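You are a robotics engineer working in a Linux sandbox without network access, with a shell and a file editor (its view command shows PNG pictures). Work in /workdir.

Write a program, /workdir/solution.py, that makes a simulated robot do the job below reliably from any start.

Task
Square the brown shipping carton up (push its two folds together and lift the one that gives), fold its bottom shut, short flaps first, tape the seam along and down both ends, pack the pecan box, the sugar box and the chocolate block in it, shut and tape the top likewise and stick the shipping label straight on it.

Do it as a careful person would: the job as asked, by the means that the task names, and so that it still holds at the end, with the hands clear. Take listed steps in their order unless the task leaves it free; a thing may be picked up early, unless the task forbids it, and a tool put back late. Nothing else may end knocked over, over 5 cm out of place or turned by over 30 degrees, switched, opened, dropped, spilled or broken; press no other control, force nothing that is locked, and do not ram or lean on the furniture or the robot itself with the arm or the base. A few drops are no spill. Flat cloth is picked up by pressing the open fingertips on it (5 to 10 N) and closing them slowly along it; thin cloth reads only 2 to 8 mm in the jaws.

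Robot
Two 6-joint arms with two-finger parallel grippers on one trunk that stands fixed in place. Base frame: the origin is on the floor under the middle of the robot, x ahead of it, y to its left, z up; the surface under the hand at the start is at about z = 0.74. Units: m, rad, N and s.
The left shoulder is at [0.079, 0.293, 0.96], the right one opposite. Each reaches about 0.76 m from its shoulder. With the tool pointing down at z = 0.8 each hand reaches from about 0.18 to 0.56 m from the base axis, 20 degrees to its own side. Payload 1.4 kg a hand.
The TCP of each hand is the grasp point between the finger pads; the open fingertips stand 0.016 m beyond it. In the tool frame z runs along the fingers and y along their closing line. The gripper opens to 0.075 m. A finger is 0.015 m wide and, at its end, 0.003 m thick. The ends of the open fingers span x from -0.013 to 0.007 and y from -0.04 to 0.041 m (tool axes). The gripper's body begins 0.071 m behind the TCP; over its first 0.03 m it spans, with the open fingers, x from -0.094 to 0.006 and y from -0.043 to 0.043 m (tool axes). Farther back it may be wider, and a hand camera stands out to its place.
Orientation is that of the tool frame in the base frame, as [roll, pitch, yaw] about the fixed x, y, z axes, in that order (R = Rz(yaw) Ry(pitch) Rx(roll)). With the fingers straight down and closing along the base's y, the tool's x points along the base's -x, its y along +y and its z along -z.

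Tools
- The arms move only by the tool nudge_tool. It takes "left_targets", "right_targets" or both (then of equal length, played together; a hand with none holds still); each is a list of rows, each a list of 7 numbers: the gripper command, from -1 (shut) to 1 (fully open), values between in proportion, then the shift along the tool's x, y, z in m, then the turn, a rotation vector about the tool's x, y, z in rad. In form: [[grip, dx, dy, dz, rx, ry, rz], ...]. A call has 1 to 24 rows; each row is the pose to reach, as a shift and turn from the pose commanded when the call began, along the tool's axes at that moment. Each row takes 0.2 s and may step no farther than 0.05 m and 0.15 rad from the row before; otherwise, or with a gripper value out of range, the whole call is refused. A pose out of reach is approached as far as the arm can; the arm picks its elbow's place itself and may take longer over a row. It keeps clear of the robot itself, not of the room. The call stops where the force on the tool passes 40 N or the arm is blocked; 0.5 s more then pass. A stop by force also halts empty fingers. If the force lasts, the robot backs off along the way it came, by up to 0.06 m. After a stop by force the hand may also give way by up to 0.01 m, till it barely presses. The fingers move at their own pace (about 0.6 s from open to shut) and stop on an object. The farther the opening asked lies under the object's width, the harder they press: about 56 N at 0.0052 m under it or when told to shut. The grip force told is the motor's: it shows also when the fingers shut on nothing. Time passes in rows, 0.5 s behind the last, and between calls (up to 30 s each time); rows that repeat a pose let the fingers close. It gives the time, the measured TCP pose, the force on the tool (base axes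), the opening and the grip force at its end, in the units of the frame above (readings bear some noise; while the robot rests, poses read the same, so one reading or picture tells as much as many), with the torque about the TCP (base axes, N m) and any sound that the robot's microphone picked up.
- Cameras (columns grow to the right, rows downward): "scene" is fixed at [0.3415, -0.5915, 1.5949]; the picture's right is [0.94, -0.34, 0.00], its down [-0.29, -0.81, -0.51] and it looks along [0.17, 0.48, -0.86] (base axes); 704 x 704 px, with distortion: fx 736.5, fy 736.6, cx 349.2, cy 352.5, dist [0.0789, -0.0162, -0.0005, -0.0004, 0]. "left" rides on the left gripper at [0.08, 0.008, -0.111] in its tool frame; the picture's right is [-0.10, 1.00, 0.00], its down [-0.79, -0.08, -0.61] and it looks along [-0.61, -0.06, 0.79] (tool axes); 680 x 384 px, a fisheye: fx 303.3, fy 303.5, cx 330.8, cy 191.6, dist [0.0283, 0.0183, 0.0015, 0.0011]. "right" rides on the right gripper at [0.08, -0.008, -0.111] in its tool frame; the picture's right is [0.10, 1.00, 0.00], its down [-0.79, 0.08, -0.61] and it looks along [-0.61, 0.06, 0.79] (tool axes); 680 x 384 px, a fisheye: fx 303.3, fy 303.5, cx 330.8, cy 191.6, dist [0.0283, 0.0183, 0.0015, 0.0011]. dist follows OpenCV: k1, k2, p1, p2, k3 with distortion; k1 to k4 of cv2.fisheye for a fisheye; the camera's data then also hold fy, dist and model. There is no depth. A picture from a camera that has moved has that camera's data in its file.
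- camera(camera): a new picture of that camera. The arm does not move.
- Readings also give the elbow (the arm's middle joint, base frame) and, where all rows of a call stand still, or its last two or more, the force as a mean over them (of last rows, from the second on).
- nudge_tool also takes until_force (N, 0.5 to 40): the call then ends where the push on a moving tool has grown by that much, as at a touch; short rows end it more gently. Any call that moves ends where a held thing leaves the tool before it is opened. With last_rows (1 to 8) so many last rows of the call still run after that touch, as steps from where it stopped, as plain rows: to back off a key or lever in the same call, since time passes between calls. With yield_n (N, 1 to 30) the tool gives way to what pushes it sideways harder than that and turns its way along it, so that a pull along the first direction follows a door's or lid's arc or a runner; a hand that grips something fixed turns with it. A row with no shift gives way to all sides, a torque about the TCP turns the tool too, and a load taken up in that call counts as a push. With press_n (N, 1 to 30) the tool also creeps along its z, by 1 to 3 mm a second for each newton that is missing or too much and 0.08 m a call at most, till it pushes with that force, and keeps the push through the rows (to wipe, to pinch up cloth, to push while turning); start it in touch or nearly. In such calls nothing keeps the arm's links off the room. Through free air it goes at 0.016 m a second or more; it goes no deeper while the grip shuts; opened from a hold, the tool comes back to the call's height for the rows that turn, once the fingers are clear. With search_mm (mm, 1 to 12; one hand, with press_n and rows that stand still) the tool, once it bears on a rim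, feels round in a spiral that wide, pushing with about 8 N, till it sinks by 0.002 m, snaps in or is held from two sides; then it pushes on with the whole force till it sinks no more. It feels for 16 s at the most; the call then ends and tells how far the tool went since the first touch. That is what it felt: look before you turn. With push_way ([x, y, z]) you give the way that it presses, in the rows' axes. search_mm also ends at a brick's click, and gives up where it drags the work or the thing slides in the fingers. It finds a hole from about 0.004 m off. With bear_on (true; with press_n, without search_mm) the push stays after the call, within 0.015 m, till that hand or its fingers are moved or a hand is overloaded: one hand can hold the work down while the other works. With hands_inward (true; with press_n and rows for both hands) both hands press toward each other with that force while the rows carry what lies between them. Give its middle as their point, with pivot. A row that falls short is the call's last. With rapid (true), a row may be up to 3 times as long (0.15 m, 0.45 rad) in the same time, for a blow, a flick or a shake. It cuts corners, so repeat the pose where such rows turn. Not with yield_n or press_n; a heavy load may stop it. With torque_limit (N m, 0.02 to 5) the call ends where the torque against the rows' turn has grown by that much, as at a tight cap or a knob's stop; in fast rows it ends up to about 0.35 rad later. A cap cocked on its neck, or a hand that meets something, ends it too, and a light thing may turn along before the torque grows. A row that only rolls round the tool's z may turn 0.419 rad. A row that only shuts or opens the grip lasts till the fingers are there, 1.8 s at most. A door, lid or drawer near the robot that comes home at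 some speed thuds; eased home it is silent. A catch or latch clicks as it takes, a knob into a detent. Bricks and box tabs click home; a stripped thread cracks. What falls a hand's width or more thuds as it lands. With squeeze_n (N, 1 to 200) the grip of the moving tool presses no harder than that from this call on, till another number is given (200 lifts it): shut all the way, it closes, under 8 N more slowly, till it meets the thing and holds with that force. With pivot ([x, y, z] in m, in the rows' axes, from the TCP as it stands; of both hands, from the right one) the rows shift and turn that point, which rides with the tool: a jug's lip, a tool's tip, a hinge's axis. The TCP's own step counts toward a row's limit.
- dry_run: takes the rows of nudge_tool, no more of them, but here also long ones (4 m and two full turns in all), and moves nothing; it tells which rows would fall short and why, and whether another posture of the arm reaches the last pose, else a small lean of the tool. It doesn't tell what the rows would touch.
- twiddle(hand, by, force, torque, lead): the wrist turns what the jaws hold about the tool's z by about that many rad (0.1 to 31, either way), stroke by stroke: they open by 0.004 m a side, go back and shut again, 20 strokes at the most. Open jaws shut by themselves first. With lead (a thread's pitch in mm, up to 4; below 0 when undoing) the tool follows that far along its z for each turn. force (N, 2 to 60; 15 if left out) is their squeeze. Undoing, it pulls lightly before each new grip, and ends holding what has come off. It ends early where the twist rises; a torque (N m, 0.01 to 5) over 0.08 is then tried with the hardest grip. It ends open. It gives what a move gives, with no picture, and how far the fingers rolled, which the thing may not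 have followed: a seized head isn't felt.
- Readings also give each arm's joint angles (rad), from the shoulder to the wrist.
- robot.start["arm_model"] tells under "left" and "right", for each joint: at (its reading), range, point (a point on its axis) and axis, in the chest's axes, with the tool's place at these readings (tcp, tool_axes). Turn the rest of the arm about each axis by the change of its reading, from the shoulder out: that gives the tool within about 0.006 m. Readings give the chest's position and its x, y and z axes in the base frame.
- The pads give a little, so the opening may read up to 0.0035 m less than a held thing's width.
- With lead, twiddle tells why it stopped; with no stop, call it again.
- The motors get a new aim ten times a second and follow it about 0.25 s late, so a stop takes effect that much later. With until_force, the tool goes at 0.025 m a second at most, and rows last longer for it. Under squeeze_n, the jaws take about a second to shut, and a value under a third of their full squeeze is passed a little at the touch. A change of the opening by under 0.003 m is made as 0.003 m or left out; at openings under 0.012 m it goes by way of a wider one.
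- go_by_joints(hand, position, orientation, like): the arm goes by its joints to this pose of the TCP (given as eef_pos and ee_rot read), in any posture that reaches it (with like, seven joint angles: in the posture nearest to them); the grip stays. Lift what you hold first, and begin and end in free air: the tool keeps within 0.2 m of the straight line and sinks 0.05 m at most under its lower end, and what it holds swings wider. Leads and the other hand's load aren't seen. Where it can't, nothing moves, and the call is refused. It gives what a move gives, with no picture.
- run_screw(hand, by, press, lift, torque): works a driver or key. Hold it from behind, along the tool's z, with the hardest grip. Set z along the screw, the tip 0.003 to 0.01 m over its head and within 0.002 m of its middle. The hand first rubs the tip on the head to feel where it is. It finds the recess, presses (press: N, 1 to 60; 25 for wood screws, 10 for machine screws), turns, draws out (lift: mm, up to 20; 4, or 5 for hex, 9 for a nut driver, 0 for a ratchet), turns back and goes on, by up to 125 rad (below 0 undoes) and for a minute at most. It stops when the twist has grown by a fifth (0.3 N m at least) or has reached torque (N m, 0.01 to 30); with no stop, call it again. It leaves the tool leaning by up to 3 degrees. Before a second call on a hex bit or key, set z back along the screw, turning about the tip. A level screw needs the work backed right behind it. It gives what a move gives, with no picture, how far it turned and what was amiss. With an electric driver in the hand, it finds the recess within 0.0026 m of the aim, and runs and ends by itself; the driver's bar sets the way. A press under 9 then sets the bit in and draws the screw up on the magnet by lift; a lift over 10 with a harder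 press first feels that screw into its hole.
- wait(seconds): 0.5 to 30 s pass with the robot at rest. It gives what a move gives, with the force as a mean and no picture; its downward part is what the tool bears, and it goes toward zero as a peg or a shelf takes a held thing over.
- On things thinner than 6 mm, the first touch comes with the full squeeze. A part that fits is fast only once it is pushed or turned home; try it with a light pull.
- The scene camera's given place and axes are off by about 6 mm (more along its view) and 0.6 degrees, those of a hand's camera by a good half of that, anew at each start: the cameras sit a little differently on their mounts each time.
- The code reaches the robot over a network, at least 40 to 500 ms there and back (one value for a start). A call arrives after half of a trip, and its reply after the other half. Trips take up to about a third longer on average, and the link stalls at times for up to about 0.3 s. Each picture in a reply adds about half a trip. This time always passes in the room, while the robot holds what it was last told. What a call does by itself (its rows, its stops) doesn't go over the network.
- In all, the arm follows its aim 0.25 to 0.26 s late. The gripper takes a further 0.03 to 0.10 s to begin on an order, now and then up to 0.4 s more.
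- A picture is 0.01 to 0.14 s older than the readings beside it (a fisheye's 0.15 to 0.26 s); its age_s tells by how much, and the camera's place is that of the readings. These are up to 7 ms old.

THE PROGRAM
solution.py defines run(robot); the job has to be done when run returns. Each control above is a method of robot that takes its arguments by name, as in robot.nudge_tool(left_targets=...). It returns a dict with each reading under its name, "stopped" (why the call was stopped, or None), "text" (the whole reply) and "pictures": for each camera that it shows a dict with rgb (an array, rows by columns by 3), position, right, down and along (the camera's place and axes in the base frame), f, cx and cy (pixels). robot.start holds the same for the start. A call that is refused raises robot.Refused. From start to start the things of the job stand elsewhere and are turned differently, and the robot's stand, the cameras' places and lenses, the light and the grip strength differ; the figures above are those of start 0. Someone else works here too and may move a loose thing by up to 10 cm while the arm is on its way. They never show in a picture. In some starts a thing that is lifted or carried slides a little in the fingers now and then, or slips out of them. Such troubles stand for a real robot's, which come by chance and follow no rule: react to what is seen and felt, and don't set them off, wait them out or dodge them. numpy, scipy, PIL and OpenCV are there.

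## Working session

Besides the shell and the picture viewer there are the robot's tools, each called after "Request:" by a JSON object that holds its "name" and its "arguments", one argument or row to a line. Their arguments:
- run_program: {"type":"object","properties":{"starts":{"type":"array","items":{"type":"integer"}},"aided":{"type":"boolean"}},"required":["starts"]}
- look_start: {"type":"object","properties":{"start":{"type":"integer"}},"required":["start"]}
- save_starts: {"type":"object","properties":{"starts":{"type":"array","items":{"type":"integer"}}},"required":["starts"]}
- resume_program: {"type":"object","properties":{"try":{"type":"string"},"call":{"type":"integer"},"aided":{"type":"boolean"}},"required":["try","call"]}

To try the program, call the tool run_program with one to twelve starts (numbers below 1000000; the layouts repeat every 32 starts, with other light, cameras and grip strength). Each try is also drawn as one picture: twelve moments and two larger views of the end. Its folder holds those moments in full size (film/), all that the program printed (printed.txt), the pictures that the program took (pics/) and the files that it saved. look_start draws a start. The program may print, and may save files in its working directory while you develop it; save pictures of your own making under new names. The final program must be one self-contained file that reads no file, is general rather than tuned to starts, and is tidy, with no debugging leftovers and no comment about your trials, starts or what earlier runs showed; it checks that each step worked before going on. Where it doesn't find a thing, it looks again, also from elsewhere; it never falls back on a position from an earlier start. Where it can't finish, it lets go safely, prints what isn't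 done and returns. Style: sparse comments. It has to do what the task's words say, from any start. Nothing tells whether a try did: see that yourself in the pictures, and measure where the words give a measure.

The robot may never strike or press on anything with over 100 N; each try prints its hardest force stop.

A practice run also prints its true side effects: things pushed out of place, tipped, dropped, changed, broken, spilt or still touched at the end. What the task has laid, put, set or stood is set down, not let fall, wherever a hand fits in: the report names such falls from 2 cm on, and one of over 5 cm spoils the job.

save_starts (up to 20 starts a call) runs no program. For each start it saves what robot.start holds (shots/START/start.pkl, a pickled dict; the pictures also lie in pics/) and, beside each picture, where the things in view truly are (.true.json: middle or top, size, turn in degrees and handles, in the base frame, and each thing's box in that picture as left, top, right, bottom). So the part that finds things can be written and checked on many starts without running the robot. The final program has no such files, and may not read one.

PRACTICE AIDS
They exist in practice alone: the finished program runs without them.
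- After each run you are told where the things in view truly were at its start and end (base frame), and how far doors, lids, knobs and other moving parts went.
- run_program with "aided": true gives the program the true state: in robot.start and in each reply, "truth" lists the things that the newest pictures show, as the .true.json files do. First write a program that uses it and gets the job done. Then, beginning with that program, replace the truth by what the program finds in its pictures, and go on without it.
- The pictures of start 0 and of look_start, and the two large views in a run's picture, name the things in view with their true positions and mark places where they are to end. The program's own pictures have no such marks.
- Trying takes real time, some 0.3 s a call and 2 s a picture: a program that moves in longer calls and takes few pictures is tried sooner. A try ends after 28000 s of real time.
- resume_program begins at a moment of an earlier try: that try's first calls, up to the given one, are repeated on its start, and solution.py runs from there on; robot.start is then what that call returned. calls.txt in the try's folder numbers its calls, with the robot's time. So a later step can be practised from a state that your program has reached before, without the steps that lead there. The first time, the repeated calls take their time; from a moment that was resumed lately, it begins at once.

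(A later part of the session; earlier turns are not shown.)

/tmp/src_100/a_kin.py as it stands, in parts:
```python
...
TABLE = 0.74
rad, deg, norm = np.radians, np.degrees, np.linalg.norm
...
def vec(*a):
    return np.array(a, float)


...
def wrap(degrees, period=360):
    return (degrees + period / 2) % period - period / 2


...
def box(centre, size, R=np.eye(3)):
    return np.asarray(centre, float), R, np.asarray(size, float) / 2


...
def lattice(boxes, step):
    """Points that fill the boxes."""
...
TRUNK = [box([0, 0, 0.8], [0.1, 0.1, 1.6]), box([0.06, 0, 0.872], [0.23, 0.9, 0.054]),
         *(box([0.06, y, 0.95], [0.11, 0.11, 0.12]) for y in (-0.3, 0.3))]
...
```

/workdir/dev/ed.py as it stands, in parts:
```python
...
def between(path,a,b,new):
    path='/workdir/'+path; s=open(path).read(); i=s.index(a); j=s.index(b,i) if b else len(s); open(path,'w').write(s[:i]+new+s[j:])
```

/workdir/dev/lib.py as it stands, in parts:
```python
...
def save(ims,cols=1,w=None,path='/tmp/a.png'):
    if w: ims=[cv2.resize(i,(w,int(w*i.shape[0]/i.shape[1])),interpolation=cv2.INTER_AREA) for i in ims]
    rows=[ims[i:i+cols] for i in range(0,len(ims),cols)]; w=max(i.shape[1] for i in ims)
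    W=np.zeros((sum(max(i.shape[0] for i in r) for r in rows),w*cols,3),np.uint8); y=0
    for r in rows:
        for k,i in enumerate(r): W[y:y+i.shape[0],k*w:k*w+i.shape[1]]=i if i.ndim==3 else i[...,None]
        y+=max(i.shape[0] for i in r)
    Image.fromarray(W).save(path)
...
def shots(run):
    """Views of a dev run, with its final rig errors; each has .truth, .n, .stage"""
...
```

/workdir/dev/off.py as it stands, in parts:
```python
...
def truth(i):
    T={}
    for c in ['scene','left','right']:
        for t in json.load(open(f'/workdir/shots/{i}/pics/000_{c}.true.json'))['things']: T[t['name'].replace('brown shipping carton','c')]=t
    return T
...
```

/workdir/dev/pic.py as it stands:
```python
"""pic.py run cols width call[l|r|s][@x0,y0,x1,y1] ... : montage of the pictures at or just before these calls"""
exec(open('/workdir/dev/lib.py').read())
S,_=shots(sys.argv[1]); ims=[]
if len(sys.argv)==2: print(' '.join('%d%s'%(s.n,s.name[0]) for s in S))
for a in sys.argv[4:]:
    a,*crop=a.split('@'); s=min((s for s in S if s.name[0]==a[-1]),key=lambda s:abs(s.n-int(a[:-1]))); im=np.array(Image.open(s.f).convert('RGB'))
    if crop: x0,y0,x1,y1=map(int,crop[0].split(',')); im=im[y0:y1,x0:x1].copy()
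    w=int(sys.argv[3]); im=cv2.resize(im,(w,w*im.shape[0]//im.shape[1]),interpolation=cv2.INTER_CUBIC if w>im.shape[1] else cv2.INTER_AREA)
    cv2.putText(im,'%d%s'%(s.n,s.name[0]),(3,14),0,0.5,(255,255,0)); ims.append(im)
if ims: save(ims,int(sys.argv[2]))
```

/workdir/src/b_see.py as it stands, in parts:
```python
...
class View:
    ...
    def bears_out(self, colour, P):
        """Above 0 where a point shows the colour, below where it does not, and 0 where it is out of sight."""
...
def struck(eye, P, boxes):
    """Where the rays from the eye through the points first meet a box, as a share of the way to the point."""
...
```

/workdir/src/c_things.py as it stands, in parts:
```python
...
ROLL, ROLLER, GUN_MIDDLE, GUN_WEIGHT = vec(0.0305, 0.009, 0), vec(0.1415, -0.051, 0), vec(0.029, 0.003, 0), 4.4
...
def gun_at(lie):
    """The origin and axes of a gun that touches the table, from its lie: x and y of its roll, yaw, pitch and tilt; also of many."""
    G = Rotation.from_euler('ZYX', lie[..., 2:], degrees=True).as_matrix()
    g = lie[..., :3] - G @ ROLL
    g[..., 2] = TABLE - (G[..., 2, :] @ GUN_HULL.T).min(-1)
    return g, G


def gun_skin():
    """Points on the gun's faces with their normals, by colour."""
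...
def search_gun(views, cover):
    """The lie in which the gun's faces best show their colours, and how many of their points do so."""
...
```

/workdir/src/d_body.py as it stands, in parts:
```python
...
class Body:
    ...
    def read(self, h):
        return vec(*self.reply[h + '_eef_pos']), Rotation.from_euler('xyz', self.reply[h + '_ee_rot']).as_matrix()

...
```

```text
                                                                                                                                                                                                                                                                                                                                                                                                                                                                                                                                                                                                                                                                                                                                                                                                                                                                                                                                                                                                                                                                                                                                                                                                                                                                                                                                                                                                                                                                                                                                                                                                                                                                                                                                                                                                                                                                                                                                                                                                                                                            
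SLIP #68 7.5s r(570 -213 1072)
row 24
#71+9 (582 -185 799) y-134 t90|[-132  -10  -90]
#93+3 (465 -294 769) y-147 t0|flat
SLIP #125 2.6s r(599 -70 1193)
row 32
#128+3 None|flat
END the right hand has no place to look from
calls 131 time 215 real 447

start 10: the program ran to its end; ended at 147 s after 87 calls; force stops 0; side effects: none; picture: runs/102_start10/film.png
truly, at the start (base frame, m): brown shipping carton middle [0.402, 0.057, 0.742], turned -82.0 degrees; pecan box middle [0.449, 0.386, 0.762], turned -100.0 degrees; brown shipping carton inside top [0.353, 0.049, 0.823], turned -82.0 degrees; sugar box middle [0.401, -0.325, 0.762], turned -86.0 degrees; chocolate block middle [0.408, 0.248, 0.753], turned 94.0 degrees; shipping label middle [0.607, 0.24, 0.815], turned -110.0 degrees; brown shipping carton back bottom flap middle [0.33, -0.116, 0.751], turned to 0.0 degrees (shut 90.0, open 0.0); brown shipping carton front bottom flap middle [0.306, 0.043, 0.742], turned to 0.0 degrees (shut 90.0, open 0.0); brown shipping carton left bottom flap middle [0.306, 0.073, 0.748], turned to 0.0 degrees (shut 90.0, open 0.0); brown shipping carton right bottom flap middle [0.338, -0.145, 0.745], turned to -0.0 degrees (shut 90.0, open 0.0); brown shipping carton back wall middle [0.425, -0.102, 0.751], turned to 178.0 degrees (shut 90.0, open 0.0); brown shipping carton left wall middle [0.397, 0.086, 0.748], turned to 2.0 degrees (shut 90.0, open 0.0); brown shipping carton right wall middle [0.429, -0.132, 0.745], turned to 2.0 degrees (shut 90.0, open 0.0); brown shipping carton left top flap middle [0.489, 0.1, 0.748], turned to 0.0 degrees (shut 90.0, open 0.0); brown shipping carton back top flap middle [0.52, -0.088, 0.751], turned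 to 0.0 degrees (shut 90.0, open 0.0); brown shipping carton front top flap middle [0.497, 0.071, 0.742], turned to 0.0 degrees (shut 90.0, open 0.0)
truly, at the end (base frame, m): brown shipping carton middle [0.402, 0.057, 0.742], turned -82.0 degrees; pecan box middle [0.449, 0.386, 0.762], turned -100.0 degrees; brown shipping carton inside top [0.353, 0.05, 0.823], turned -82.0 degrees; sugar box middle [0.396, -0.327, 0.762], turned -86.0 degrees; chocolate block middle [0.408, 0.248, 0.753], turned 94.0 degrees; shipping label middle [0.607, 0.24, 0.815], turned -110.0 degrees; brown shipping carton left wall middle [0.397, 0.087, 0.748], turned to 2.0 degrees (shut 90.0, open 0.0); brown shipping carton left bottom flap middle [0.306, 0.073, 0.748], turned to 0.3 degrees (shut 90.0, open 0.0); brown shipping carton left top flap middle [0.489, 0.1, 0.748], turned to 0.4 degrees (shut 90.0, open 0.0); brown shipping carton front bottom flap middle [0.306, 0.043, 0.742], turned to 0.1 degrees (shut 90.0, open 0.0); brown shipping carton front top flap middle [0.497, 0.071, 0.742], turned to -0.0 degrees (shut 90.0, open 0.0); label feeder middle [0.632, 0.231, 0.777], turned -110.0 degrees; red tape gun middle [0.649, -0.353, 0.767], turned -179.0 degrees; brown shipping carton back wall middle [0.425, -0.101, 0.751], turned to 178.0 degrees (shut 90.0, open 0.0); brown shipping carton back bottom flap middle [0.33, -0.115, 0.751], turned to 0.2 degrees (shut 90.0, open 0.0)
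truly, parts that move: brown shipping carton back bottom flap turns from 90 (shut) to 0 (open) degrees: 0 at the start, 0 to 0.2 on the way, 0.2 at the end; brown shipping carton front bottom flap turns from 90 (shut) to 0 (open) degrees: 0 at the start, 0 to 0.1 on the way, 0.1 at the end; brown shipping carton left bottom flap turns from 90 (shut) to 0 (open) degrees: 0 at the start, 0 to 0.3 on the way, 0.3 at the end; brown shipping carton right bottom flap turns from 90 (shut) to 0 (open) degrees: -0 at the start, -0 to -0 on the way, -0 at the end; brown shipping carton back wall turns from 90 (shut) to 0 (open) degrees: 178 at the start, 178 to 178 on the way, 178 at the end; brown shipping carton left wall turns from 90 (shut) to 0 (open) degrees: 2 at the start, 2 to 2 on the way, 2 at the end; brown shipping carton right wall turns from 90 (shut) to 0 (open) degrees: 2 at the start, 2 to 2 on the way, 2 at the end; brown shipping carton left top flap turns from 90 (shut) to 0 (open) degrees: 0 at the start, 0 to 0.4 on the way, 0.4 at the end
794   -0.076  -27.765  -21.039 -130.564] 25.448
#78 saw tape gu (794 -76 -28) e(145 277 -29) 0.00 1.0
#81 lie [  0.88   -0.694  63.995  -6.359 110.66 ] 7.519
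#84 lie [  0.868  -0.687  65.722  -4.804 110.93 ] 7.207
#87 lie [  0.811  -0.735  85.536  -1.48  109.882] 17.253
                                                                                                                                                                                                                                                                                                                                                                                                                                                                                                                                                                                                                                                                                                                                                                                                                                                                                                                                                                                                                                                                                                                                                                                                                                                                                                                                                                                                                                                                                                                                                                                                                                                                                                                                                                                                                                                                                                                                                                                                                                                                                                                                                                                                                
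SLIP #66 8.3s r(574 -193 1122)
row 28
END the tape gun is not to be seen
calls 87 time 146 real 348

start 31: the program ran to its end; ended at 368 s after 183 calls; force stops 0; side effects: none; picture: runs/102_start31/film.png
truly, at the start (base frame, m): pecan box middle [0.424, 0.278, 0.762], turned -86.0 degrees; brown shipping carton inside top [0.408, 0.028, 0.823], turned -95.0 degrees; sugar box middle [0.324, -0.312, 0.762], turned -98.0 degrees; chocolate block middle [0.318, 0.23, 0.753], turned 58.0 degrees; shipping label middle [0.562, 0.289, 0.815], turned -88.0 degrees; brown shipping carton back bottom flap middle [0.348, -0.127, 0.751], turned to 0.0 degrees (shut 90.0, open 0.0); brown shipping carton right bottom flap middle [0.349, -0.158, 0.745], turned to -0.0 degrees (shut 90.0, open 0.0); brown shipping carton left bottom flap middle [0.367, 0.062, 0.748], turned to 0.0 degrees (shut 90.0, open 0.0); brown shipping carton front bottom flap middle [0.361, 0.032, 0.742], turned to 0.0 degrees (shut 90.0, open 0.0); brown shipping carton back wall middle [0.444, -0.135, 0.751], turned to 178.0 degrees (shut 90.0, open 0.0); brown shipping carton right wall middle [0.441, -0.165, 0.745], turned to 2.0 degrees (shut 90.0, open 0.0); brown shipping carton left wall middle [0.459, 0.054, 0.748], turned to 2.0 degrees (shut 90.0, open 0.0); brown shipping carton back top flap middle [0.54, -0.143, 0.751], turned to 0.0 degrees (shut 90.0, open 0.0); brown shipping carton right top flap middle [0.533, -0.173, 0.745], turned to -0.0 degrees (shut 90.0, open 0.0); brown shipping carton left top flap middle [0.552, 0.047, 0.748], turned to 0.0 degrees (shut 90.0, open 0.0); brown shipping carton front top flap middle [0.553, 0.016, 0.742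], turned to 0.0 degrees (shut 90.0, open 0.0)
truly, at the end (base frame, m): brown shipping carton middle [0.41, 0.011, 0.742], turned -114.0 degrees; pecan box middle [0.424, 0.278, 0.762], turned -86.0 degrees; brown shipping carton inside top [0.364, 0.031, 0.824], turned -114.0 degrees; sugar box middle [0.324, -0.312, 0.762], turned -98.0 degrees; chocolate block middle [0.318, 0.23, 0.753], turned 58.0 degrees; shipping label middle [0.562, 0.289, 0.815], turned -88.0 degrees; red tape gun middle [0.574, -0.384, 0.769], turned 20.0 degrees; brown shipping carton left bottom flap middle [0.338, 0.076, 0.748], turned to 0.1 degrees (shut 90.0, open 0.0); label feeder middle [0.588, 0.29, 0.777], turned -88.0 degrees; brown shipping carton front bottom flap middle [0.322, 0.051, 0.742], turned to 0.2 degrees (shut 90.0, open 0.0); brown shipping carton left wall middle [0.422, 0.038, 0.749], turned to 2.0 degrees (shut 90.0, open 0.0); brown shipping carton right top flap middle [0.415, -0.201, 0.745], turned to -0.4 degrees (shut 90.0, open 0.0); brown shipping carton back top flap middle [0.431, -0.175, 0.751], turned to 0.8 degrees (shut 90.0, open 0.0); brown shipping carton left top flap middle [0.506, 0.0, 0.749], turned to 0.3 degrees (shut 90.0, open 0.0); brown shipping carton right wall middle [0.331, -0.163, 0.745], turned to 2.0 degrees (shut 90.0, open 0.0); brown shipping carton front top flap middle [0.497, -0.029, 0.742], turned to 0.0 degrees (shut 90.0, open 0.0)
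truly, parts that move: brown shipping carton back bottom flap turns from 90 (shut) to 0 (open) degrees: 0 at the start, 0 to 0.1 on the way, 0.1 at the end; brown shipping carton right bottom flap turns from 90 (shut) to 0 (open) degrees: -0 at the start, -0 to 0.3 on the way, 0.2 at the end; brown shipping carton left bottom flap turns from 90 (shut) to 0 (open) degrees: 0 at the start, 0 to 0.1 on the way, 0.1 at the end; brown shipping carton front bottom flap turns from 90 (shut) to 0 (open) degrees: 0 at the start, 0 to 0.2 on the way, 0.2 at the end; brown shipping carton back wall turns from 90 (shut) to 0 (open) degrees: 178 at the start, 178 to 178 on the way, 178 at the end; brown shipping carton right wall turns from 90 (shut) to 0 (open) degrees: 2 at the start, 2 to 2 on the way, 2 at the end; brown shipping carton left wall turns from 90 (shut) to 0 (open) degrees: 2 at the start, 2 to 2 on the way, 2 at the end; brown shipping carton back top flap turns from 90 (shut) to 0 (open) degrees: 0 at the start, 0 to 0.8 on the way, 0.8 at the end
e] 0.001 9
#172 saw tape gu (551 -306 -69) e(-22 -10 0) 0.68 0.7
#175 gripped tape gun 0.0218 l(334 258 970) F[0 0 0] f[1 0 0] r(512 -249 758) F[ 0  0 -1] f[0 0 1]
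#183 lie [ 0.58  -0.372 20.917 -0.299  0.092] 58.964
#183 saw tape gu (553 -394 20) e(-21 -10 0) 0.84 1.7
                                                                                                                                                                                                                                                                                                                                                                                                                                                                                                                                                                                                                                                                                                                                                                                                                                                                                                                                                                                                                                                                                                                                                                                                                                                                                                                                                                                                                                                                                                                                                                                                                                                                                                                                                                                                                                                                                                                                                                                                                                                                                                                                              
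SLIP #67 2.9s r(603 -71 1115)
row 30
#70+3 None|flat
drag
drag
SLIP #112 8.2s r(567 -225 1053)
row 23
#115+3 None|flat
drag
drag
drag
home
calls 183 time 366 real 733

start 14: the program ran to its end; ended at 530 s after 285 calls; force stops 0; side effects: none; picture: runs/102_start14/film.png
truly, at the start (base frame, m): brown shipping carton middle [0.334, 0.102, 0.742], turned -71.0 degrees; pecan box middle [0.463, 0.475, 0.762], turned 93.0 degrees; brown shipping carton inside top [0.288, 0.085, 0.823], turned -71.0 degrees; sugar box middle [0.307, -0.247, 0.762], turned -78.0 degrees; chocolate block middle [0.296, 0.389, 0.753], turned -139.0 degrees; shipping label middle [0.535, 0.335, 0.815], turned -92.0 degrees; brown shipping carton back bottom flap middle [0.297, -0.081, 0.751], turned to 0.0 degrees (shut 90.0, open 0.0); brown shipping carton front bottom flap middle [0.243, 0.07, 0.742], turned to 0.0 degrees (shut 90.0, open 0.0); brown shipping carton left bottom flap middle [0.237, 0.1, 0.748], turned to 0.0 degrees (shut 90.0, open 0.0); brown shipping carton back wall middle [0.387, -0.049, 0.751], turned to 178.0 degrees (shut 90.0, open 0.0); brown shipping carton left wall middle [0.324, 0.13, 0.748], turned to 2.0 degrees (shut 90.0, open 0.0); brown shipping carton back top flap middle [0.478, -0.017, 0.751], turned to 0.0 degrees (shut 90.0, open 0.0); brown shipping carton front top flap middle [0.425, 0.134, 0.742], turned to 0.0 degrees (shut 90.0, open 0.0); brown shipping carton left top flap middle [0.412, 0.161, 0.748], turned to 0.0 degrees (shut 90.0, open 0.0); red tape gun middle [0.498, -0.215, 0.769], turned 15.0 degrees; label feeder middle [0.561, 0.334, 0.777], turned -92.0 degrees
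truly, at the end (base frame, m): brown shipping carton middle [0.326, 0.106, 0.746], turned -69.0 degrees; pecan box middle [0.463, 0.475, 0.762], turned 93.0 degrees; brown shipping carton inside top [0.281, 0.086, 0.827], turned -69.0 degrees; sugar box middle [0.307, -0.247, 0.762], turned -78.0 degrees; chocolate block middle [0.296, 0.389, 0.753], turned -139.0 degrees; shipping label middle [0.535, 0.335, 0.815], turned -92.0 degrees; red tape gun middle [0.634, -0.141, 0.771], turned 157.0 degrees; brown shipping carton right top flap middle [0.48, -0.038, 0.742], turned to -0.1 degrees (shut 90.0, open 0.0); brown shipping carton back top flap middle [0.473, -0.009, 0.749], turned to 0.5 degrees (shut 90.0, open 0.0); brown shipping carton right wall middle [0.394, -0.072, 0.742], turned to 2.0 degrees (shut 90.0, open 0.0); brown shipping carton back wall middle [0.383, -0.043, 0.75], turned to 178.0 degrees (shut 90.0, open 0.0); brown shipping carton left top flap middle [0.402, 0.167, 0.753], turned to 0.2 degrees (shut 90.0, open 0.0); brown shipping carton left wall middle [0.315, 0.134, 0.753], turned to 2.0 degrees (shut 90.0, open 0.0); brown shipping carton front top flap middle [0.416, 0.141, 0.746], turned to -0.0 degrees (shut 90.0, open 0.0); brown shipping carton left bottom flap middle [0.229, 0.101, 0.753], turned to 0.2 degrees (shut 90.0, open 0.0); label feeder middle [0.561, 0.334, 0.777], turned -92.0 degrees
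truly, parts that move: brown shipping carton back bottom flap turns from 90 (shut) to 0 (open) degrees: 0 at the start, 0 to 0 on the way, 0 at the end; brown shipping carton front bottom flap turns from 90 (shut) to 0 (open) degrees: 0 at the start, 0 to 0 on the way, 0 at the end; brown shipping carton left bottom flap turns from 90 (shut) to 0 (open) degrees: 0 at the start, 0 to 0.2 on the way, 0.2 at the end; brown shipping carton back wall turns from 90 (shut) to 0 (open) degrees: 178 at the start, 178 to 178 on the way, 178 at the end; brown shipping carton left wall turns from 90 (shut) to 0 (open) degrees: 2 at the start, 2 to 2 on the way, 2 at the end; brown shipping carton back top flap turns from 90 (shut) to 0 (open) degrees: 0 at the start, 0 to 0.6 on the way, 0.5 at the end; brown shipping carton front top flap turns from 90 (shut) to 0 (open) degrees: 0 at the start, 0 to 0.1 on the way, -0 at the end; brown shipping carton left top flap turns from 90 (shut) to 0 (open) degrees: 0 at the start, 0 to 0.2 on the way, 0.2 at the end
.828] 49.228
#283 saw tape gu (627 -138 154) e(-7 3 -3) 0.74 1.6
#283 shift [  0.627  -0.138 153.947] [ 0.561 -0.285 75.   ] [False, False, False, True] -0.054 1
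#283 drag tape gun [-0.083 -0.056  0.   ] -0.003 0.006
#285 saw tape gu (626 -138 154) e(-8 3 -3) 0.43 1.1
                                                                                                                                                                                                                                                                                                                                                                                                                                                                                                                                                                                                                                                                                                                                                                                                                                                                                                                                                                                                                                                                                                                                                                                                                                                                                                                                                                                                                                                                                                                                                                                                                                                                                                                                                                                                                                            
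SLIP #67 2.4s r(601 -78 1115)
row 29
#70+9 (638 -188 789) y141 t90|[140 -21 -90]
#91+9 (652 -179 789) y154 t90|[154 -21 -90]
#103+9 (652 -179 789) y154 t90|[155 -21 -90]
#115+9 (652 -179 789) y154 t90|[154 -21 -90]
#127+9 (652 -179 789) y154 t90|[155 -22 -88]
#148+3 (509 -274 769) y155 t0|flat
no drop
SLIP #227 7.5s r(565 -239 1024)
row 22
drag
drag
drag
drag
drag
drag
drag
drag
drag
drag
END the tape gun cannot be picked up
calls 285 time 530 real 1206

start 20: the program ran to its end; ended at 217 s after 127 calls; force stops 0; side effects: none; picture: runs/102_start20/film.png
truly, at the start (base frame, m): brown shipping carton middle [0.447, 0.063, 0.742], turned -79.0 degrees; pecan box middle [0.419, 0.355, 0.762], turned -71.0 degrees; brown shipping carton inside top [0.398, 0.054, 0.823], turned -79.0 degrees; sugar box middle [0.3, -0.252, 0.762], turned 114.0 degrees; chocolate block middle [0.293, 0.263, 0.753], turned -1.0 degrees; shipping label middle [0.549, 0.333, 0.815], turned -123.0 degrees; brown shipping carton back bottom flap middle [0.382, -0.112, 0.751], turned to 0.0 degrees (shut 90.0, open 0.0); brown shipping carton front bottom flap middle [0.352, 0.045, 0.742], turned to 0.0 degrees (shut 90.0, open 0.0); brown shipping carton left bottom flap middle [0.351, 0.075, 0.748], turned to 0.0 degrees (shut 90.0, open 0.0); brown shipping carton left wall middle [0.442, 0.093, 0.748], turned to 2.0 degrees (shut 90.0, open 0.0); brown shipping carton back wall middle [0.477, -0.094, 0.751], turned to 178.0 degrees (shut 90.0, open 0.0); label feeder middle [0.571, 0.319, 0.777], turned -123.0 degrees; brown shipping carton left top flap middle [0.532, 0.11, 0.748], turned to 0.0 degrees (shut 90.0, open 0.0); brown shipping carton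 front top flap middle [0.542, 0.081, 0.742], turned to 0.0 degrees (shut 90.0, open 0.0); brown shipping carton back top flap middle [0.571, -0.076, 0.751], turned to 0.0 degrees (shut 90.0, open 0.0); red tape gun middle [0.522, -0.305, 0.769], turned -4.0 degrees
truly, at the end (base frame, m): brown shipping carton middle [0.444, 0.067, 0.742], turned -78.0 degrees; pecan box middle [0.419, 0.355, 0.762], turned -71.0 degrees; brown shipping carton inside top [0.396, 0.056, 0.823], turned -78.0 degrees; sugar box middle [0.3, -0.252, 0.762], turned 114.0 degrees; chocolate block middle [0.293, 0.263, 0.753], turned -1.0 degrees; shipping label middle [0.549, 0.333, 0.815], turned -123.0 degrees; red tape gun middle [0.579, -0.335, 0.789], turned -153.0 degrees; brown shipping carton left bottom flap middle [0.348, 0.077, 0.748], turned to 0.3 degrees (shut 90.0, open 0.0); brown shipping carton left wall middle [0.438, 0.096, 0.748], turned to 2.0 degrees (shut 90.0, open 0.0); label feeder middle [0.571, 0.319, 0.777], turned -123.0 degrees; brown shipping carton front bottom flap middle [0.35, 0.047, 0.742], turned to 0.0 degrees (shut 90.0, open 0.0); brown shipping carton left top flap middle [0.529, 0.115, 0.748], turned to 0.2 degrees (shut 90.0, open 0.0); brown shipping carton right bottom flap middle [0.392, -0.138, 0.744], turned to -0.1 degrees (shut 90.0, open 0.0); brown shipping carton right wall middle [0.483, -0.12, 0.745], turned to 2.0 degrees (shut 90.0, open 0.0); brown shipping carton front top flap middle [0.539, 0.086, 0.742], turned to 0.0 degrees (shut 90.0, open 0.0); brown shipping carton back bottom flap middle [0.383, -0.11, 0.751], turned to 0.4 degrees (shut 90.0, open 0.0)
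truly, parts that move: brown shipping carton back bottom flap turns from 90 (shut) to 0 (open) degrees: 0 at the start, 0 to 0.4 on the way, 0.4 at the end; brown shipping carton front bottom flap turns from 90 (shut) to 0 (open) degrees: 0 at the start, 0 to 0 on the way, 0 at the end; brown shipping carton left bottom flap turns from 90 (shut) to 0 (open) degrees: 0 at the start, 0 to 0.3 on the way, 0.3 at the end; brown shipping carton left wall turns from 90 (shut) to 0 (open) degrees: 2 at the start, 2 to 2 on the way, 2 at the end; brown shipping carton back wall turns from 90 (shut) to 0 (open) degrees: 178 at the start, 178 to 178 on the way, 178 at the end; brown shipping carton left top flap turns from 90 (shut) to 0 (open) degrees: 0 at the start, 0 to 0.2 on the way, 0.2 at the end; brown shipping carton front top flap turns from 90 (shut) to 0 (open) degrees: 0 at the start, 0 to 0 on the way, 0 at the end; brown shipping carton back top flap turns from 90 (shut) to 0 (open) degrees: 0 at the start, 0 to 0.1 on the way, 0.1 at the end
93 -174.091  -18.081 -121.045] 36.781
#121 saw tape gu (237 -493 -174) e(-342 -158 -21) 0.00 0.0
#124 lie [   0.628   -0.311 -149.864  -10.72    82.594] 20.623
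#124 saw tape gu (623 -309 -148) e(101 -4 36) 0.13 3.4
#127 lie [  0.222  -0.253  72.949  -1.223 -70.601] 0.0
                                                                                                                                                                                                                                                                                                                                                                                                                                                                                                                                                                                                                                                                                                                                                                                                                                                                                                                                                                                                                                                                                                                                                                                                                                                                                                                                                                                                                                                                                                                                                                                                                                                                                                                                                                                                                                                                                                                                                                                                              
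SLIP #67 7.3s r(565 -227 1106)
row 23
#70+9 (590 -209 802) y-160 t90|[-157   -3  -87]
#82+15 (590 -209 802) y-160 t90|[-159   -2  -89]
SLIP #106 5.6s r(480 -269 844)
FAIL stopped in row 10 (right hand): the held thing left the tool
END the tape gun is not to be seen
calls 127 time 217 real 524
```

```bash
cd /workdir; grep -E "lie|saw tape" runs/102_start10/printed.txt | tail -9 | cut -c1-120; grep -E "lie|saw tape|right|gripped" runs/102_start20/printed.txt | tail -22 | cut -c1-170;  python3 dev/pic.py 102_start10 3 500 68s 69r 72r 74s 75r 78r
```

```text
#57 saw tape gu (544 -312 75) e(4 21 2) 0.86 1.6
#59 saw tape gu (549 -307 75) e(9 26 2) 0.93 1.1
#72 lie [ 0.831 -0.638 11.95   0.     0.   ] 0.0
#75 lie [  0.793  -0.595  61.853 -28.315 107.785] 17.334
#78 lie [   0.794   -0.076  -27.765  -21.039 -130.564] 25.448
#78 saw tape gu (794 -76 -28) e(145 277 -29) 0.00 1.0
#81 lie [  0.88   -0.694  63.995  -6.359 110.66 ] 7.519
#84 lie [  0.868  -0.687  65.722  -4.804 110.93 ] 7.207
#87 lie [  0.811  -0.735  85.536  -1.48  109.882] 17.253
#82 saw tape gu (584 -202 -159) e(-6 7 1) 0.52 0.8
#85 lie [   0.569   -0.205 -160.173   -2.363  -89.077] 34.886
#88 lie [   0.567   -0.207 -153.879   -8.375  -90.425] 50.661
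#91 lie [   0.568   -0.205 -154.83    -7.636  -90.685] 83.789
#91 saw tape gu (570 -204 -160) e(-20 5 0) 0.24 3.0
#94 lie [   0.567   -0.207 -160.721   -8.361  -88.776] 93.888
#94 saw tape gu (569 -205 -162) e(-21 4 -2) 0.23 4.2
#97 lie [   0.568   -0.205 -158.814   -1.924  -89.469] 93.837
#97 saw tape gu (566 -206 -160) e(-24 3 0) 0.49 3.9
#97 right [   0.566   -0.206 -160.118   -1.924  -89.469] 2 (0.052, array([   0.5  ,   -0.29 , -160.118,   -6.   ,  -30.   ]), np.float64(0.012475535561594479))
#99 saw tape gu (565 -207 -159) e(-25 2 1) 0.58 0.8
#104 gripped tape gun 0.0538 l(345 270 972) F[0 0 0] f[-1 -1  0] r(552 -210 817) F[ 1  0 -1] f[-1 -1  0]
stopped in row 10 (right hand): the held thing left the tool; the commanded pose is now the measured one
#112 lie [   0.583   -0.241 -135.106   -2.552  178.367] 15.099
#115 lie [   0.212   -0.51  -169.741  -14.096 -127.233] 26.952
#118 lie [   0.506    0.046 -121.358  -10.     -45.   ] 0.0
#121 lie [   0.237   -0.493 -174.091  -18.081 -121.045] 36.781
#121 saw tape gu (237 -493 -174) e(-342 -158 -21) 0.00 0.0
#124 lie [   0.628   -0.311 -149.864  -10.72    82.594] 20.623
#124 saw tape gu (623 -309 -148) e(101 -4 36) 0.13 3.4
#127 lie [  0.222  -0.253  72.949  -1.223 -70.601] 0.0
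FAIL stopped in row 10 (right hand): the held thing left the tool
```

View /tmp/a.png

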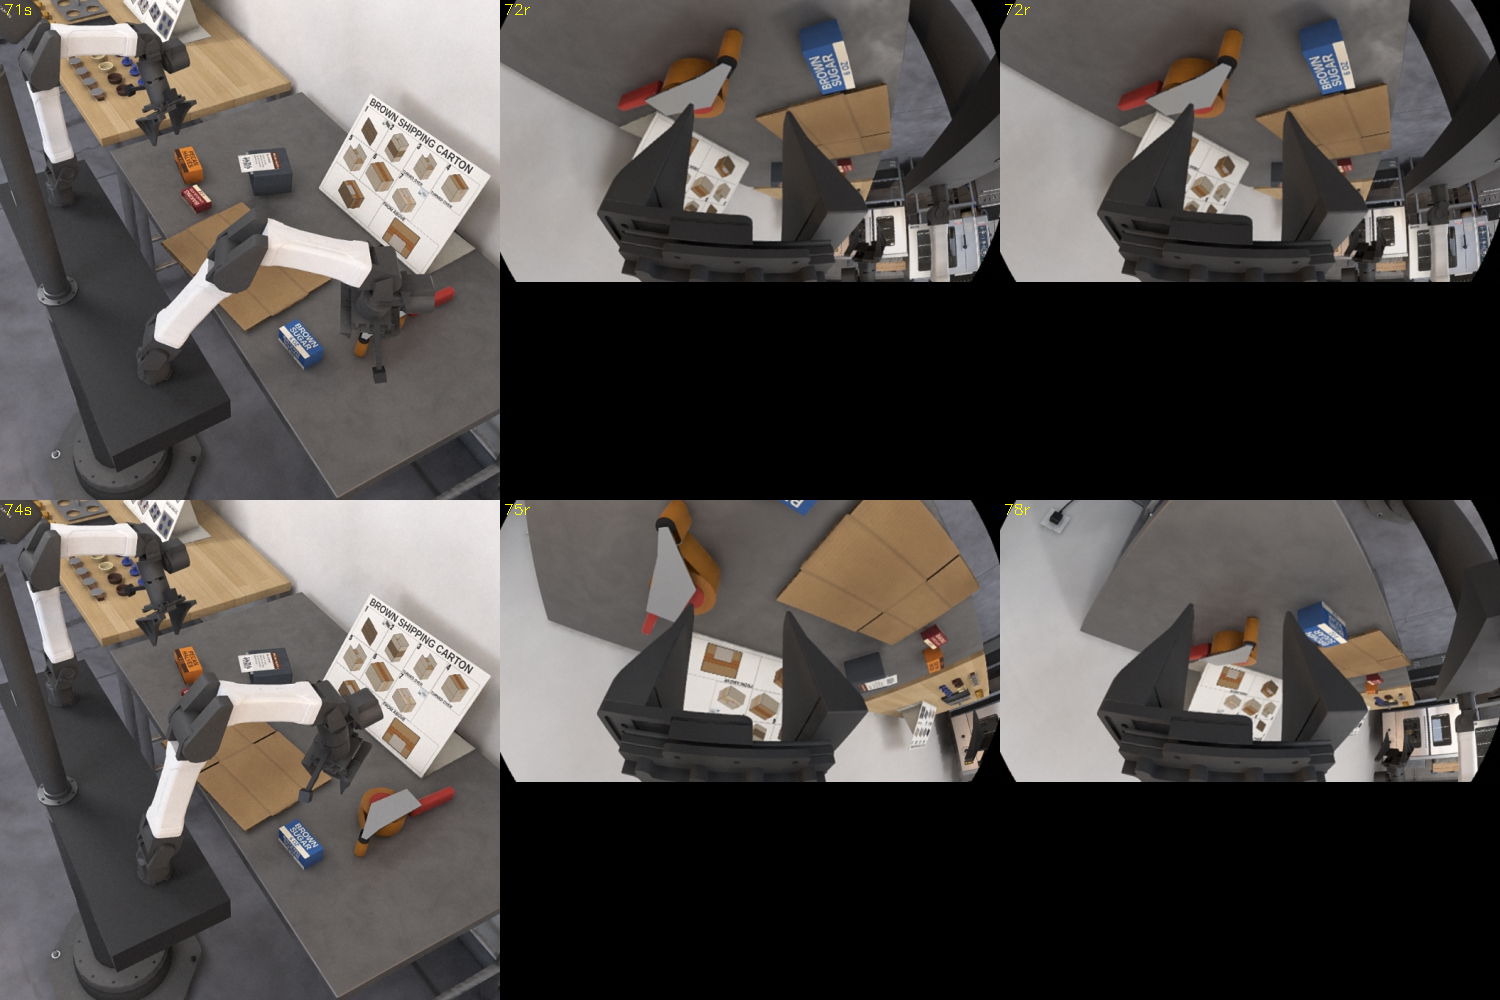

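```bash
cd /workdir; cat > /tmp/mkset.py <<'EOF'
exec(open('/workdir/dev/lib.py').read())
for run in ['102_start1','102_start10','102_start14','102_start20','102_start31','102_start5']:
    S,_=shots(run); last=None
    for a,b in zip(S,S[1:]):
        if a.stage==4 and a.name=='scene' and b.name=='right' and b.n==a.n+1:
            t=b.truth.get('red tape gun') or a.truth.get('red tape gun')
            key=t and (tuple(t['centre']),t['yaw'],t['tilt'])
            if key!=last: print('\n',run,key,t and t['handles'][0],end=' ')
            last=key; print(a.n,end=' ')
EOF
python3 /tmp/mkset.py; python3 dev/pic.py 102_start1 3 500 97s@300,300,704,704 98r 100r; cp /tmp/a.png /tmp/b.png; python3 dev/pic.py 102_start20 3 500 111s@300,300,704,704 112r 115r;  python3 -c "
from PIL import Image
a,b=Image.open('/tmp/a.png'),Image.open('/tmp/b.png'); w=Image.new('RGB',(1500,a.height+b.height)); w.paste(b,(0,0)); w.paste(a,(0,b.height)); w.resize((1200,int(w.height*0.8))).save('/tmp/a.png')"
```

```text
 102_start1 ((0.539, -0.416, 0.769), 10.0, 0) [0.45, -0.449, 0.769] 41 
 102_start1 ((0.562, -0.404, 0.769), 60.0, 0) [0.53, -0.493, 0.769] 56 
 102_start1 ((0.569, -0.165, 0.798), -167.0, 92) [0.659, -0.145, 0.775] 71 74 77 
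 102_start1 ((0.528, -0.409, 0.779), -158.0, 20) [0.608, -0.358, 0.774] 94 97 100 106 111 116 121 126 131 134 139 144 149 
 102_start10 ((0.629, -0.382, 0.769), 8.0, 0) [0.539, -0.412, 0.769] 41 
 102_start10 ((0.54, -0.333, 0.769), 73.0, 0) [0.528, -0.427, 0.769] 56 
 102_start10 ((0.649, -0.353, 0.767), -179.0, 176) [0.743, -0.369, 0.761] 71 74 77 80 83 86 
 102_start14 ((0.498, -0.215, 0.769), 15.0, 0) [0.412, -0.255, 0.769] 41 
 102_start14 ((0.558, -0.266, 0.769), 73.0, 0) [0.548, -0.361, 0.769] 56 
 102_start14 ((0.638, -0.188, 0.789), 141.0, 90) [0.711, -0.247, 0.772] 72 75 78 
 102_start14 ((0.652, -0.179, 0.789), 154.0, 90) [0.736, -0.22, 0.772] 93 96 99 105 108 111 117 120 123 129 132 135 
 102_start14 ((0.509, -0.274, 0.769), 155.0, 0) [0.601, -0.297, 0.769] 150 153 
 102_start14 ((0.555, -0.333, 0.769), 96.0, 0) [0.583, -0.424, 0.769] 168 
 102_start14 ((0.553, -0.309, 0.769), 85.0, 0) [0.563, -0.404, 0.769] 183 
 102_start14 ((0.555, -0.274, 0.769), 75.0, 0) [0.547, -0.369, 0.769] 197 
 102_start14 ((0.557, -0.277, 0.769), 75.0, 0) [0.549, -0.372, 0.769] 218 
 102_start14 ((0.634, -0.141, 0.771), 157.0, 3) [0.726, -0.162, 0.766] 232 235 241 246 251 256 261 266 271 276 282 
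 102_start20 ((0.522, -0.305, 0.769), -4.0, 0) [0.428, -0.315, 0.769] 41 
 102_start20 ((0.526, -0.362, 0.769), 74.0, 0) [0.516, -0.456, 0.769] 56 
 102_start20 ((0.59, -0.209, 0.802), -160.0, 90) [0.679, -0.178, 0.819] 72 75 78 84 87 90 93 96 
 102_start20 ((0.579, -0.335, 0.789), -153.0, 90) [0.663, -0.294, 0.772] 111 114 
 102_start20 None None 117 
 102_start20 ((0.579, -0.335, 0.789), -153.0, 90) [0.663, -0.294, 0.772] 120 
 102_start20 None None 123 
 102_start20 ((0.579, -0.335, 0.789), -153.0, 90) [0.663, -0.294, 0.772] 126 
 102_start31 ((0.567, -0.392, 0.769), 20.0, 0) [0.485, -0.441, 0.769] 41 
 102_start31 ((0.561, -0.396, 0.769), 60.0, 0) [0.53, -0.485, 0.769] 56 
 102_start31 None None 72 
 102_start31 ((0.757, -0.077, 0.769), 105.0, 0) [0.797, -0.163, 0.769] 75 
 102_start31 ((0.674, -0.154, 0.769), 117.0, 0) [0.732, -0.229, 0.769] 82 
 102_start31 ((0.561, -0.213, 0.769), 118.0, 0) [0.62, -0.288, 0.769] 88 
 102_start31 ((0.535, -0.404, 0.769), 75.0, 0) [0.529, -0.499, 0.769] 103 
 102_start31 None None 117 
 102_start31 ((0.609, -0.073, 0.773), -160.0, 5) [0.691, -0.025, 0.766] 120 126 
 102_start31 ((0.558, -0.192, 0.769), -122.0, 0) [0.593, -0.103, 0.769] 132 
 102_start31 ((0.605, -0.28, 0.769), -117.0, 0) [0.632, -0.189, 0.769] 138 141 
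 102_start31 ((0.583, -0.291, 0.769), -82.0, 0) [0.552, -0.201, 0.769] 155 
 102_start31 ((0.573, -0.296, 0.769), -69.0, 0) [0.523, -0.215, 0.769] 169 
 102_start31 ((0.574, -0.384, 0.769), 20.0, 0) [0.492, -0.432, 0.769] 182 
 102_start5 ((0.49, -0.367, 0.769), 1.0, 0) [0.396, -0.386, 0.769] 41 
 102_start5 ((0.519, -0.394, 0.769), 74.0, 0) [0.51, -0.488, 0.769] 57 
 102_start5 ((0.582, -0.185, 0.799), -134.0, 90) [0.648, -0.118, 0.805] 73 76 79 
 102_start5 ((0.465, -0.294, 0.769), -147.0, 0) [0.534, -0.228, 0.769] 95 98 
 102_start5 ((0.428, -0.486, 0.769), 75.0, 0) [0.42, -0.581, 0.769] 114 
 102_start5 None None 130 
```

View /tmp/a.png

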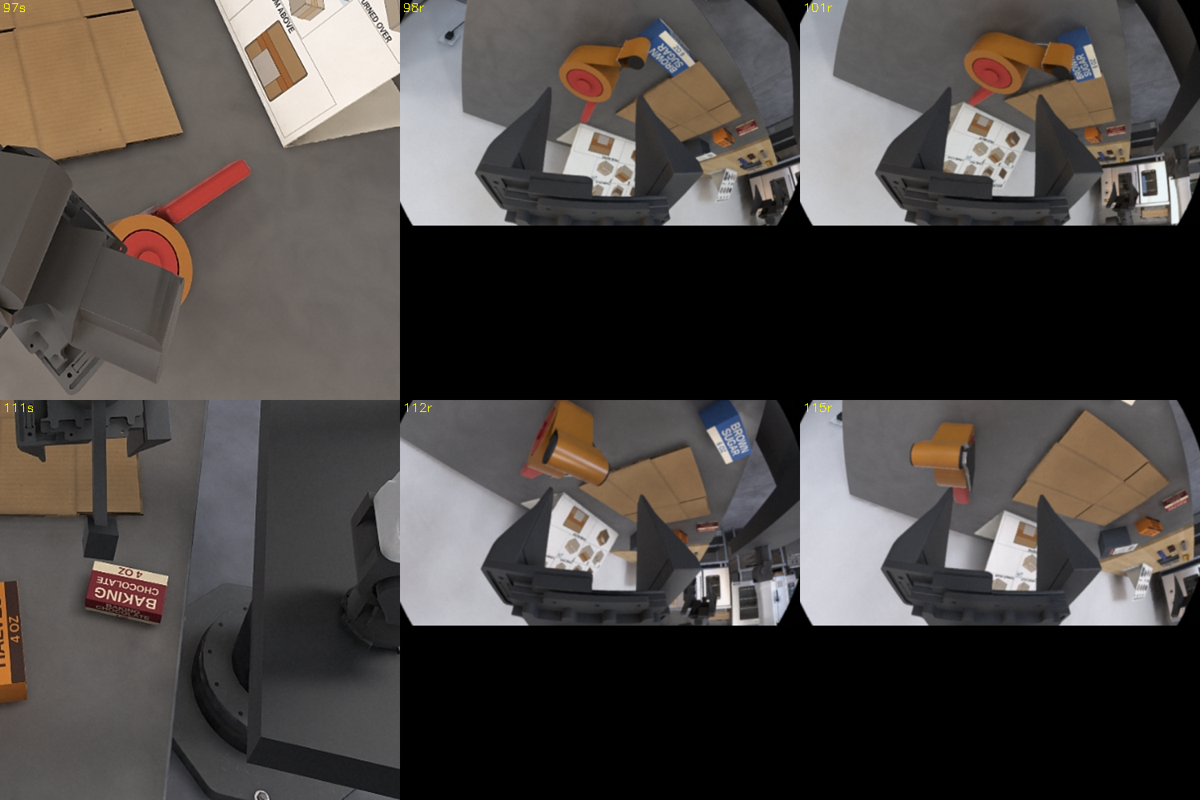

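```bash
cd /workdir; cat > /tmp/e4.py <<'EOF'
exec(open('/workdir/dev/ed.py').read())
between('src/c_things.py','def search_gun','def feeder','''def search_gun(views, cover):
    """The lie in which the gun's faces best show their colours, and how many of their points do so."""
    rng, skin = np.random.default_rng(0), gun_skin()

    def score(lies, every, blame):
        (g, G), total = gun_at(lies), 0
        faces = {colour: (rows[::every, 0] @ G.transpose(0, 2, 1) + g[:, None], rows[::every, 1] @ G.transpose(0, 2, 1))
                 for colour, rows in skin.items()}
        for view in views:
            shown = struck(view.p, g + G @ ROLL, cover) > 1
            for colour, (P, N) in faces.items():
                facing = np.maximum(0, (N * (view.p - P)).sum(-1) / norm(view.p - P, axis=-1))
                total = total + shown * (facing * np.clip(view.bears_out(colour, P), -blame, colour != 'white')).sum(1)
        return total * every

    spots = lattice([box([0.53, -0.33, TABLE + 0.035], [0.7, 0.8, 0])], 0.02)
    ball = spots[:, None] + lattice([box([0, 0, 0], [0.07, 0.07, 0.04])], 0.02)
    orange = sum((struck(view.p, spots, cover) > 1) * view.bears_out('orange', ball).clip(0).mean(1) for view in views)
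    lies = spots[np.argsort(-orange)[rng.integers(60, size=5000)]] + rng.uniform(-1, 1, (5000, 3)) * (0.015, 0.015, 180)
    rests = np.array([(0, 0), (0, 0), (0, 180), (-21, -90), (-7, 90), (-10, -45), (0, 45)])
    lies = np.column_stack([lies, rests[rng.integers(len(rests), size=len(lies))]])
    scores, shake = score(lies, 7, 0.1), vec(0.015, 0.015, 20, 6, 20)
    for n in np.geomspace(70, 3, 14).astype(int):
        tried = lies[np.argsort(-scores)[:n], None] + rng.normal(size=(n, 490 // n, 5)) * shake * (np.arange(490 // n) > 0)[:, None]
        scores = score(tried.reshape(-1, 5), *((3, 0.2) if n > 20 else (1, 1))).reshape(n, -1)
        lies, scores, shake = tried[np.arange(n), scores.argmax(1)], scores.max(1), shake * 0.85
    return wrap(lies[scores.argmax()]), scores.max()


''')
EOF
cat dev/ed.py; python3 /tmp/e4.py; cat > /tmp/t7.py <<'EOF'
exec(open('/workdir/dev/lib.py').read())
C=[('102_start10',[71]),('102_start10',[74]),('102_start10',[71,74,77]),('102_start20',[111]),('102_start20',[114]),('102_start20',[111,114,120]),('102_start20',[72,75,78]),('102_start1',[97]),('102_start1',[94,97,100]),('102_start14',[232]),('102_start14',[93,96,99]),('102_start31',[72,75]),('102_start31',[120]),('102_start5',[73,76,79]),
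('100_start5',[73]),('100_start10',[72]),('099_start22',[229]),('101_start39',[502,505,508]),('101_start34',[594]),('100_start31',[72])]
cache={}
for run,ns in C[int(sys.argv[1])::2]:
    S=cache.setdefault(run,None) or shots(run)[0]; cache[run]=S; S=[s for s in S if s.n in ns or s.n-1 in ns]
    t=[s.truth['red tape gun'] for s in S if 'red tape gun' in s.truth][-1]
    V=[s() for s in S]; t0=time.time(); lie,sc=search_gun(V,TRUNK); g,G=gun_at(lie)
    h=g+G@vec(-0.0935,-0.017,0)
    print(run,ns,lie[2:].round(),'e',((g-t['centre'])*1e3).round(),((h-t['handles'][0])*1e3).round(),'tilt',t['tilt'],'score %.0f'%sc,'%.1fs'%(time.time()-t0),flush=True)
EOF
export OMP_NUM_THREADS=1; python3 /tmp/t7.py 0 > /tmp/o1.txt 2>&1 & python3 /tmp/t7.py 1 > /tmp/o2.txt 2>&1; wait; cat /tmp/o1.txt /tmp/o2.txt | sort
```

```text
def sub(path, *pairs):
    path='/workdir/'+path; s=open(path).read()
    for a,b in pairs:
        assert s.count(a)==1,(path,a[:60],s.count(a))
        s=s.replace(a,b)
    open(path,'w').write(s)
def between(path,a,b,new):
    path='/workdir/'+path; s=open(path).read(); i=s.index(a); j=s.index(b,i) if b else len(s); open(path,'w').write(s[:i]+new+s[j:])
099_start22 [229] [66. -5. 42.] e [35. 20.  0.] [-29.  14.   6.] tilt 115 score -1 0.7s
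100_start10 [72] [152.  -3. 175.] e [ 2. 13. -0.] [ 2. 14. -1.] tilt 176 score 35 0.7s
100_start31 [72] [175. -22. -88.] e [-29. -12.   2.] [-29.  -8.   1.] tilt 90 score 41 0.7s
100_start5 [73] [-145.   -4.  177.] e [-9. -5. -1.] [-10.  -6.  -3.] tilt 177 score 18 0.7s
101_start34 [594] [-166.  -21.  -86.] e [-13. -11.   4.] [-14. -10.   3.] tilt 90 score 35 0.7s
101_start39 [502, 505, 508] [-149.  -19.  -48.] e [-17. -10.   4.] [-17. -11.   0.] tilt 49 score 74 2.0s
102_start1 [94, 97, 100] [-160.   -6.  -14.] e [-16.  -2.  -3.] [-14.  -5.  -4.] tilt 20 score 255 2.2s
102_start1 [97] [-159.   -7.  -12.] e [-13.   0.  -4.] [-12.  -2.  -6.] tilt 20 score 75 0.7s
102_start10 [71, 74, 77] [-179.   -2. -177.] e [-4. 14. -0.] [-4. 14.  3.] tilt 176 score 75 2.1s
102_start10 [71] [-177.   -4. -179.] e [ 0. 17. -1.] [ 0. 21. -2.] tilt 176 score 20 0.7s
102_start10 [74] [-179.   -4.  179.] e [-5. 15. -0.] [-5. 16. -1.] tilt 176 score 29 0.7s
102_start14 [232] [155.  -3.  -4.] e [-7.  6. -1.] [-7.  3. -0.] tilt 3 score 38 0.7s
102_start14 [93, 96, 99] [155. -21. -90.] e [-9.  5.  2.] [-8.  6.  2.] tilt 90 score 137 2.1s
102_start20 [111, 114, 120] [-152.  -22.  -92.] e [ 4. 12.  3.] [ 3. 14.  1.] tilt 90 score 48 2.1s
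102_start20 [111] [-150.  -21.  -93.] e [ 6. 14.  3.] [ 4. 18.  3.] tilt 90 score 19 0.7s
102_start20 [114] [-153.  -25.  -89.] e [ 1. 12. 11.] [-1. 14.  3.] tilt 90 score 18 0.7s
102_start20 [72, 75, 78] [-160.   -2.  -89.] e [ 4. 13.  0.] [ 3. 14. -3.] tilt 90 score 106 2.0s
102_start31 [120] [-161.   -6.   -7.] e [-24.  -9.  -3.] [-23. -10.  -3.] tilt 5 score 76 0.7s
102_start31 [72, 75] [105.  -3.  -4.] e [-26.  -9.   1.] [-25.  -8.  -3.] tilt 0 score 100 1.4s
102_start5 [73, 76, 79] [-133.   -9.  -90.] e [-10.  -7.  -1.] [-11.  -4.  -5.] tilt 90 score 84 2.0s
```

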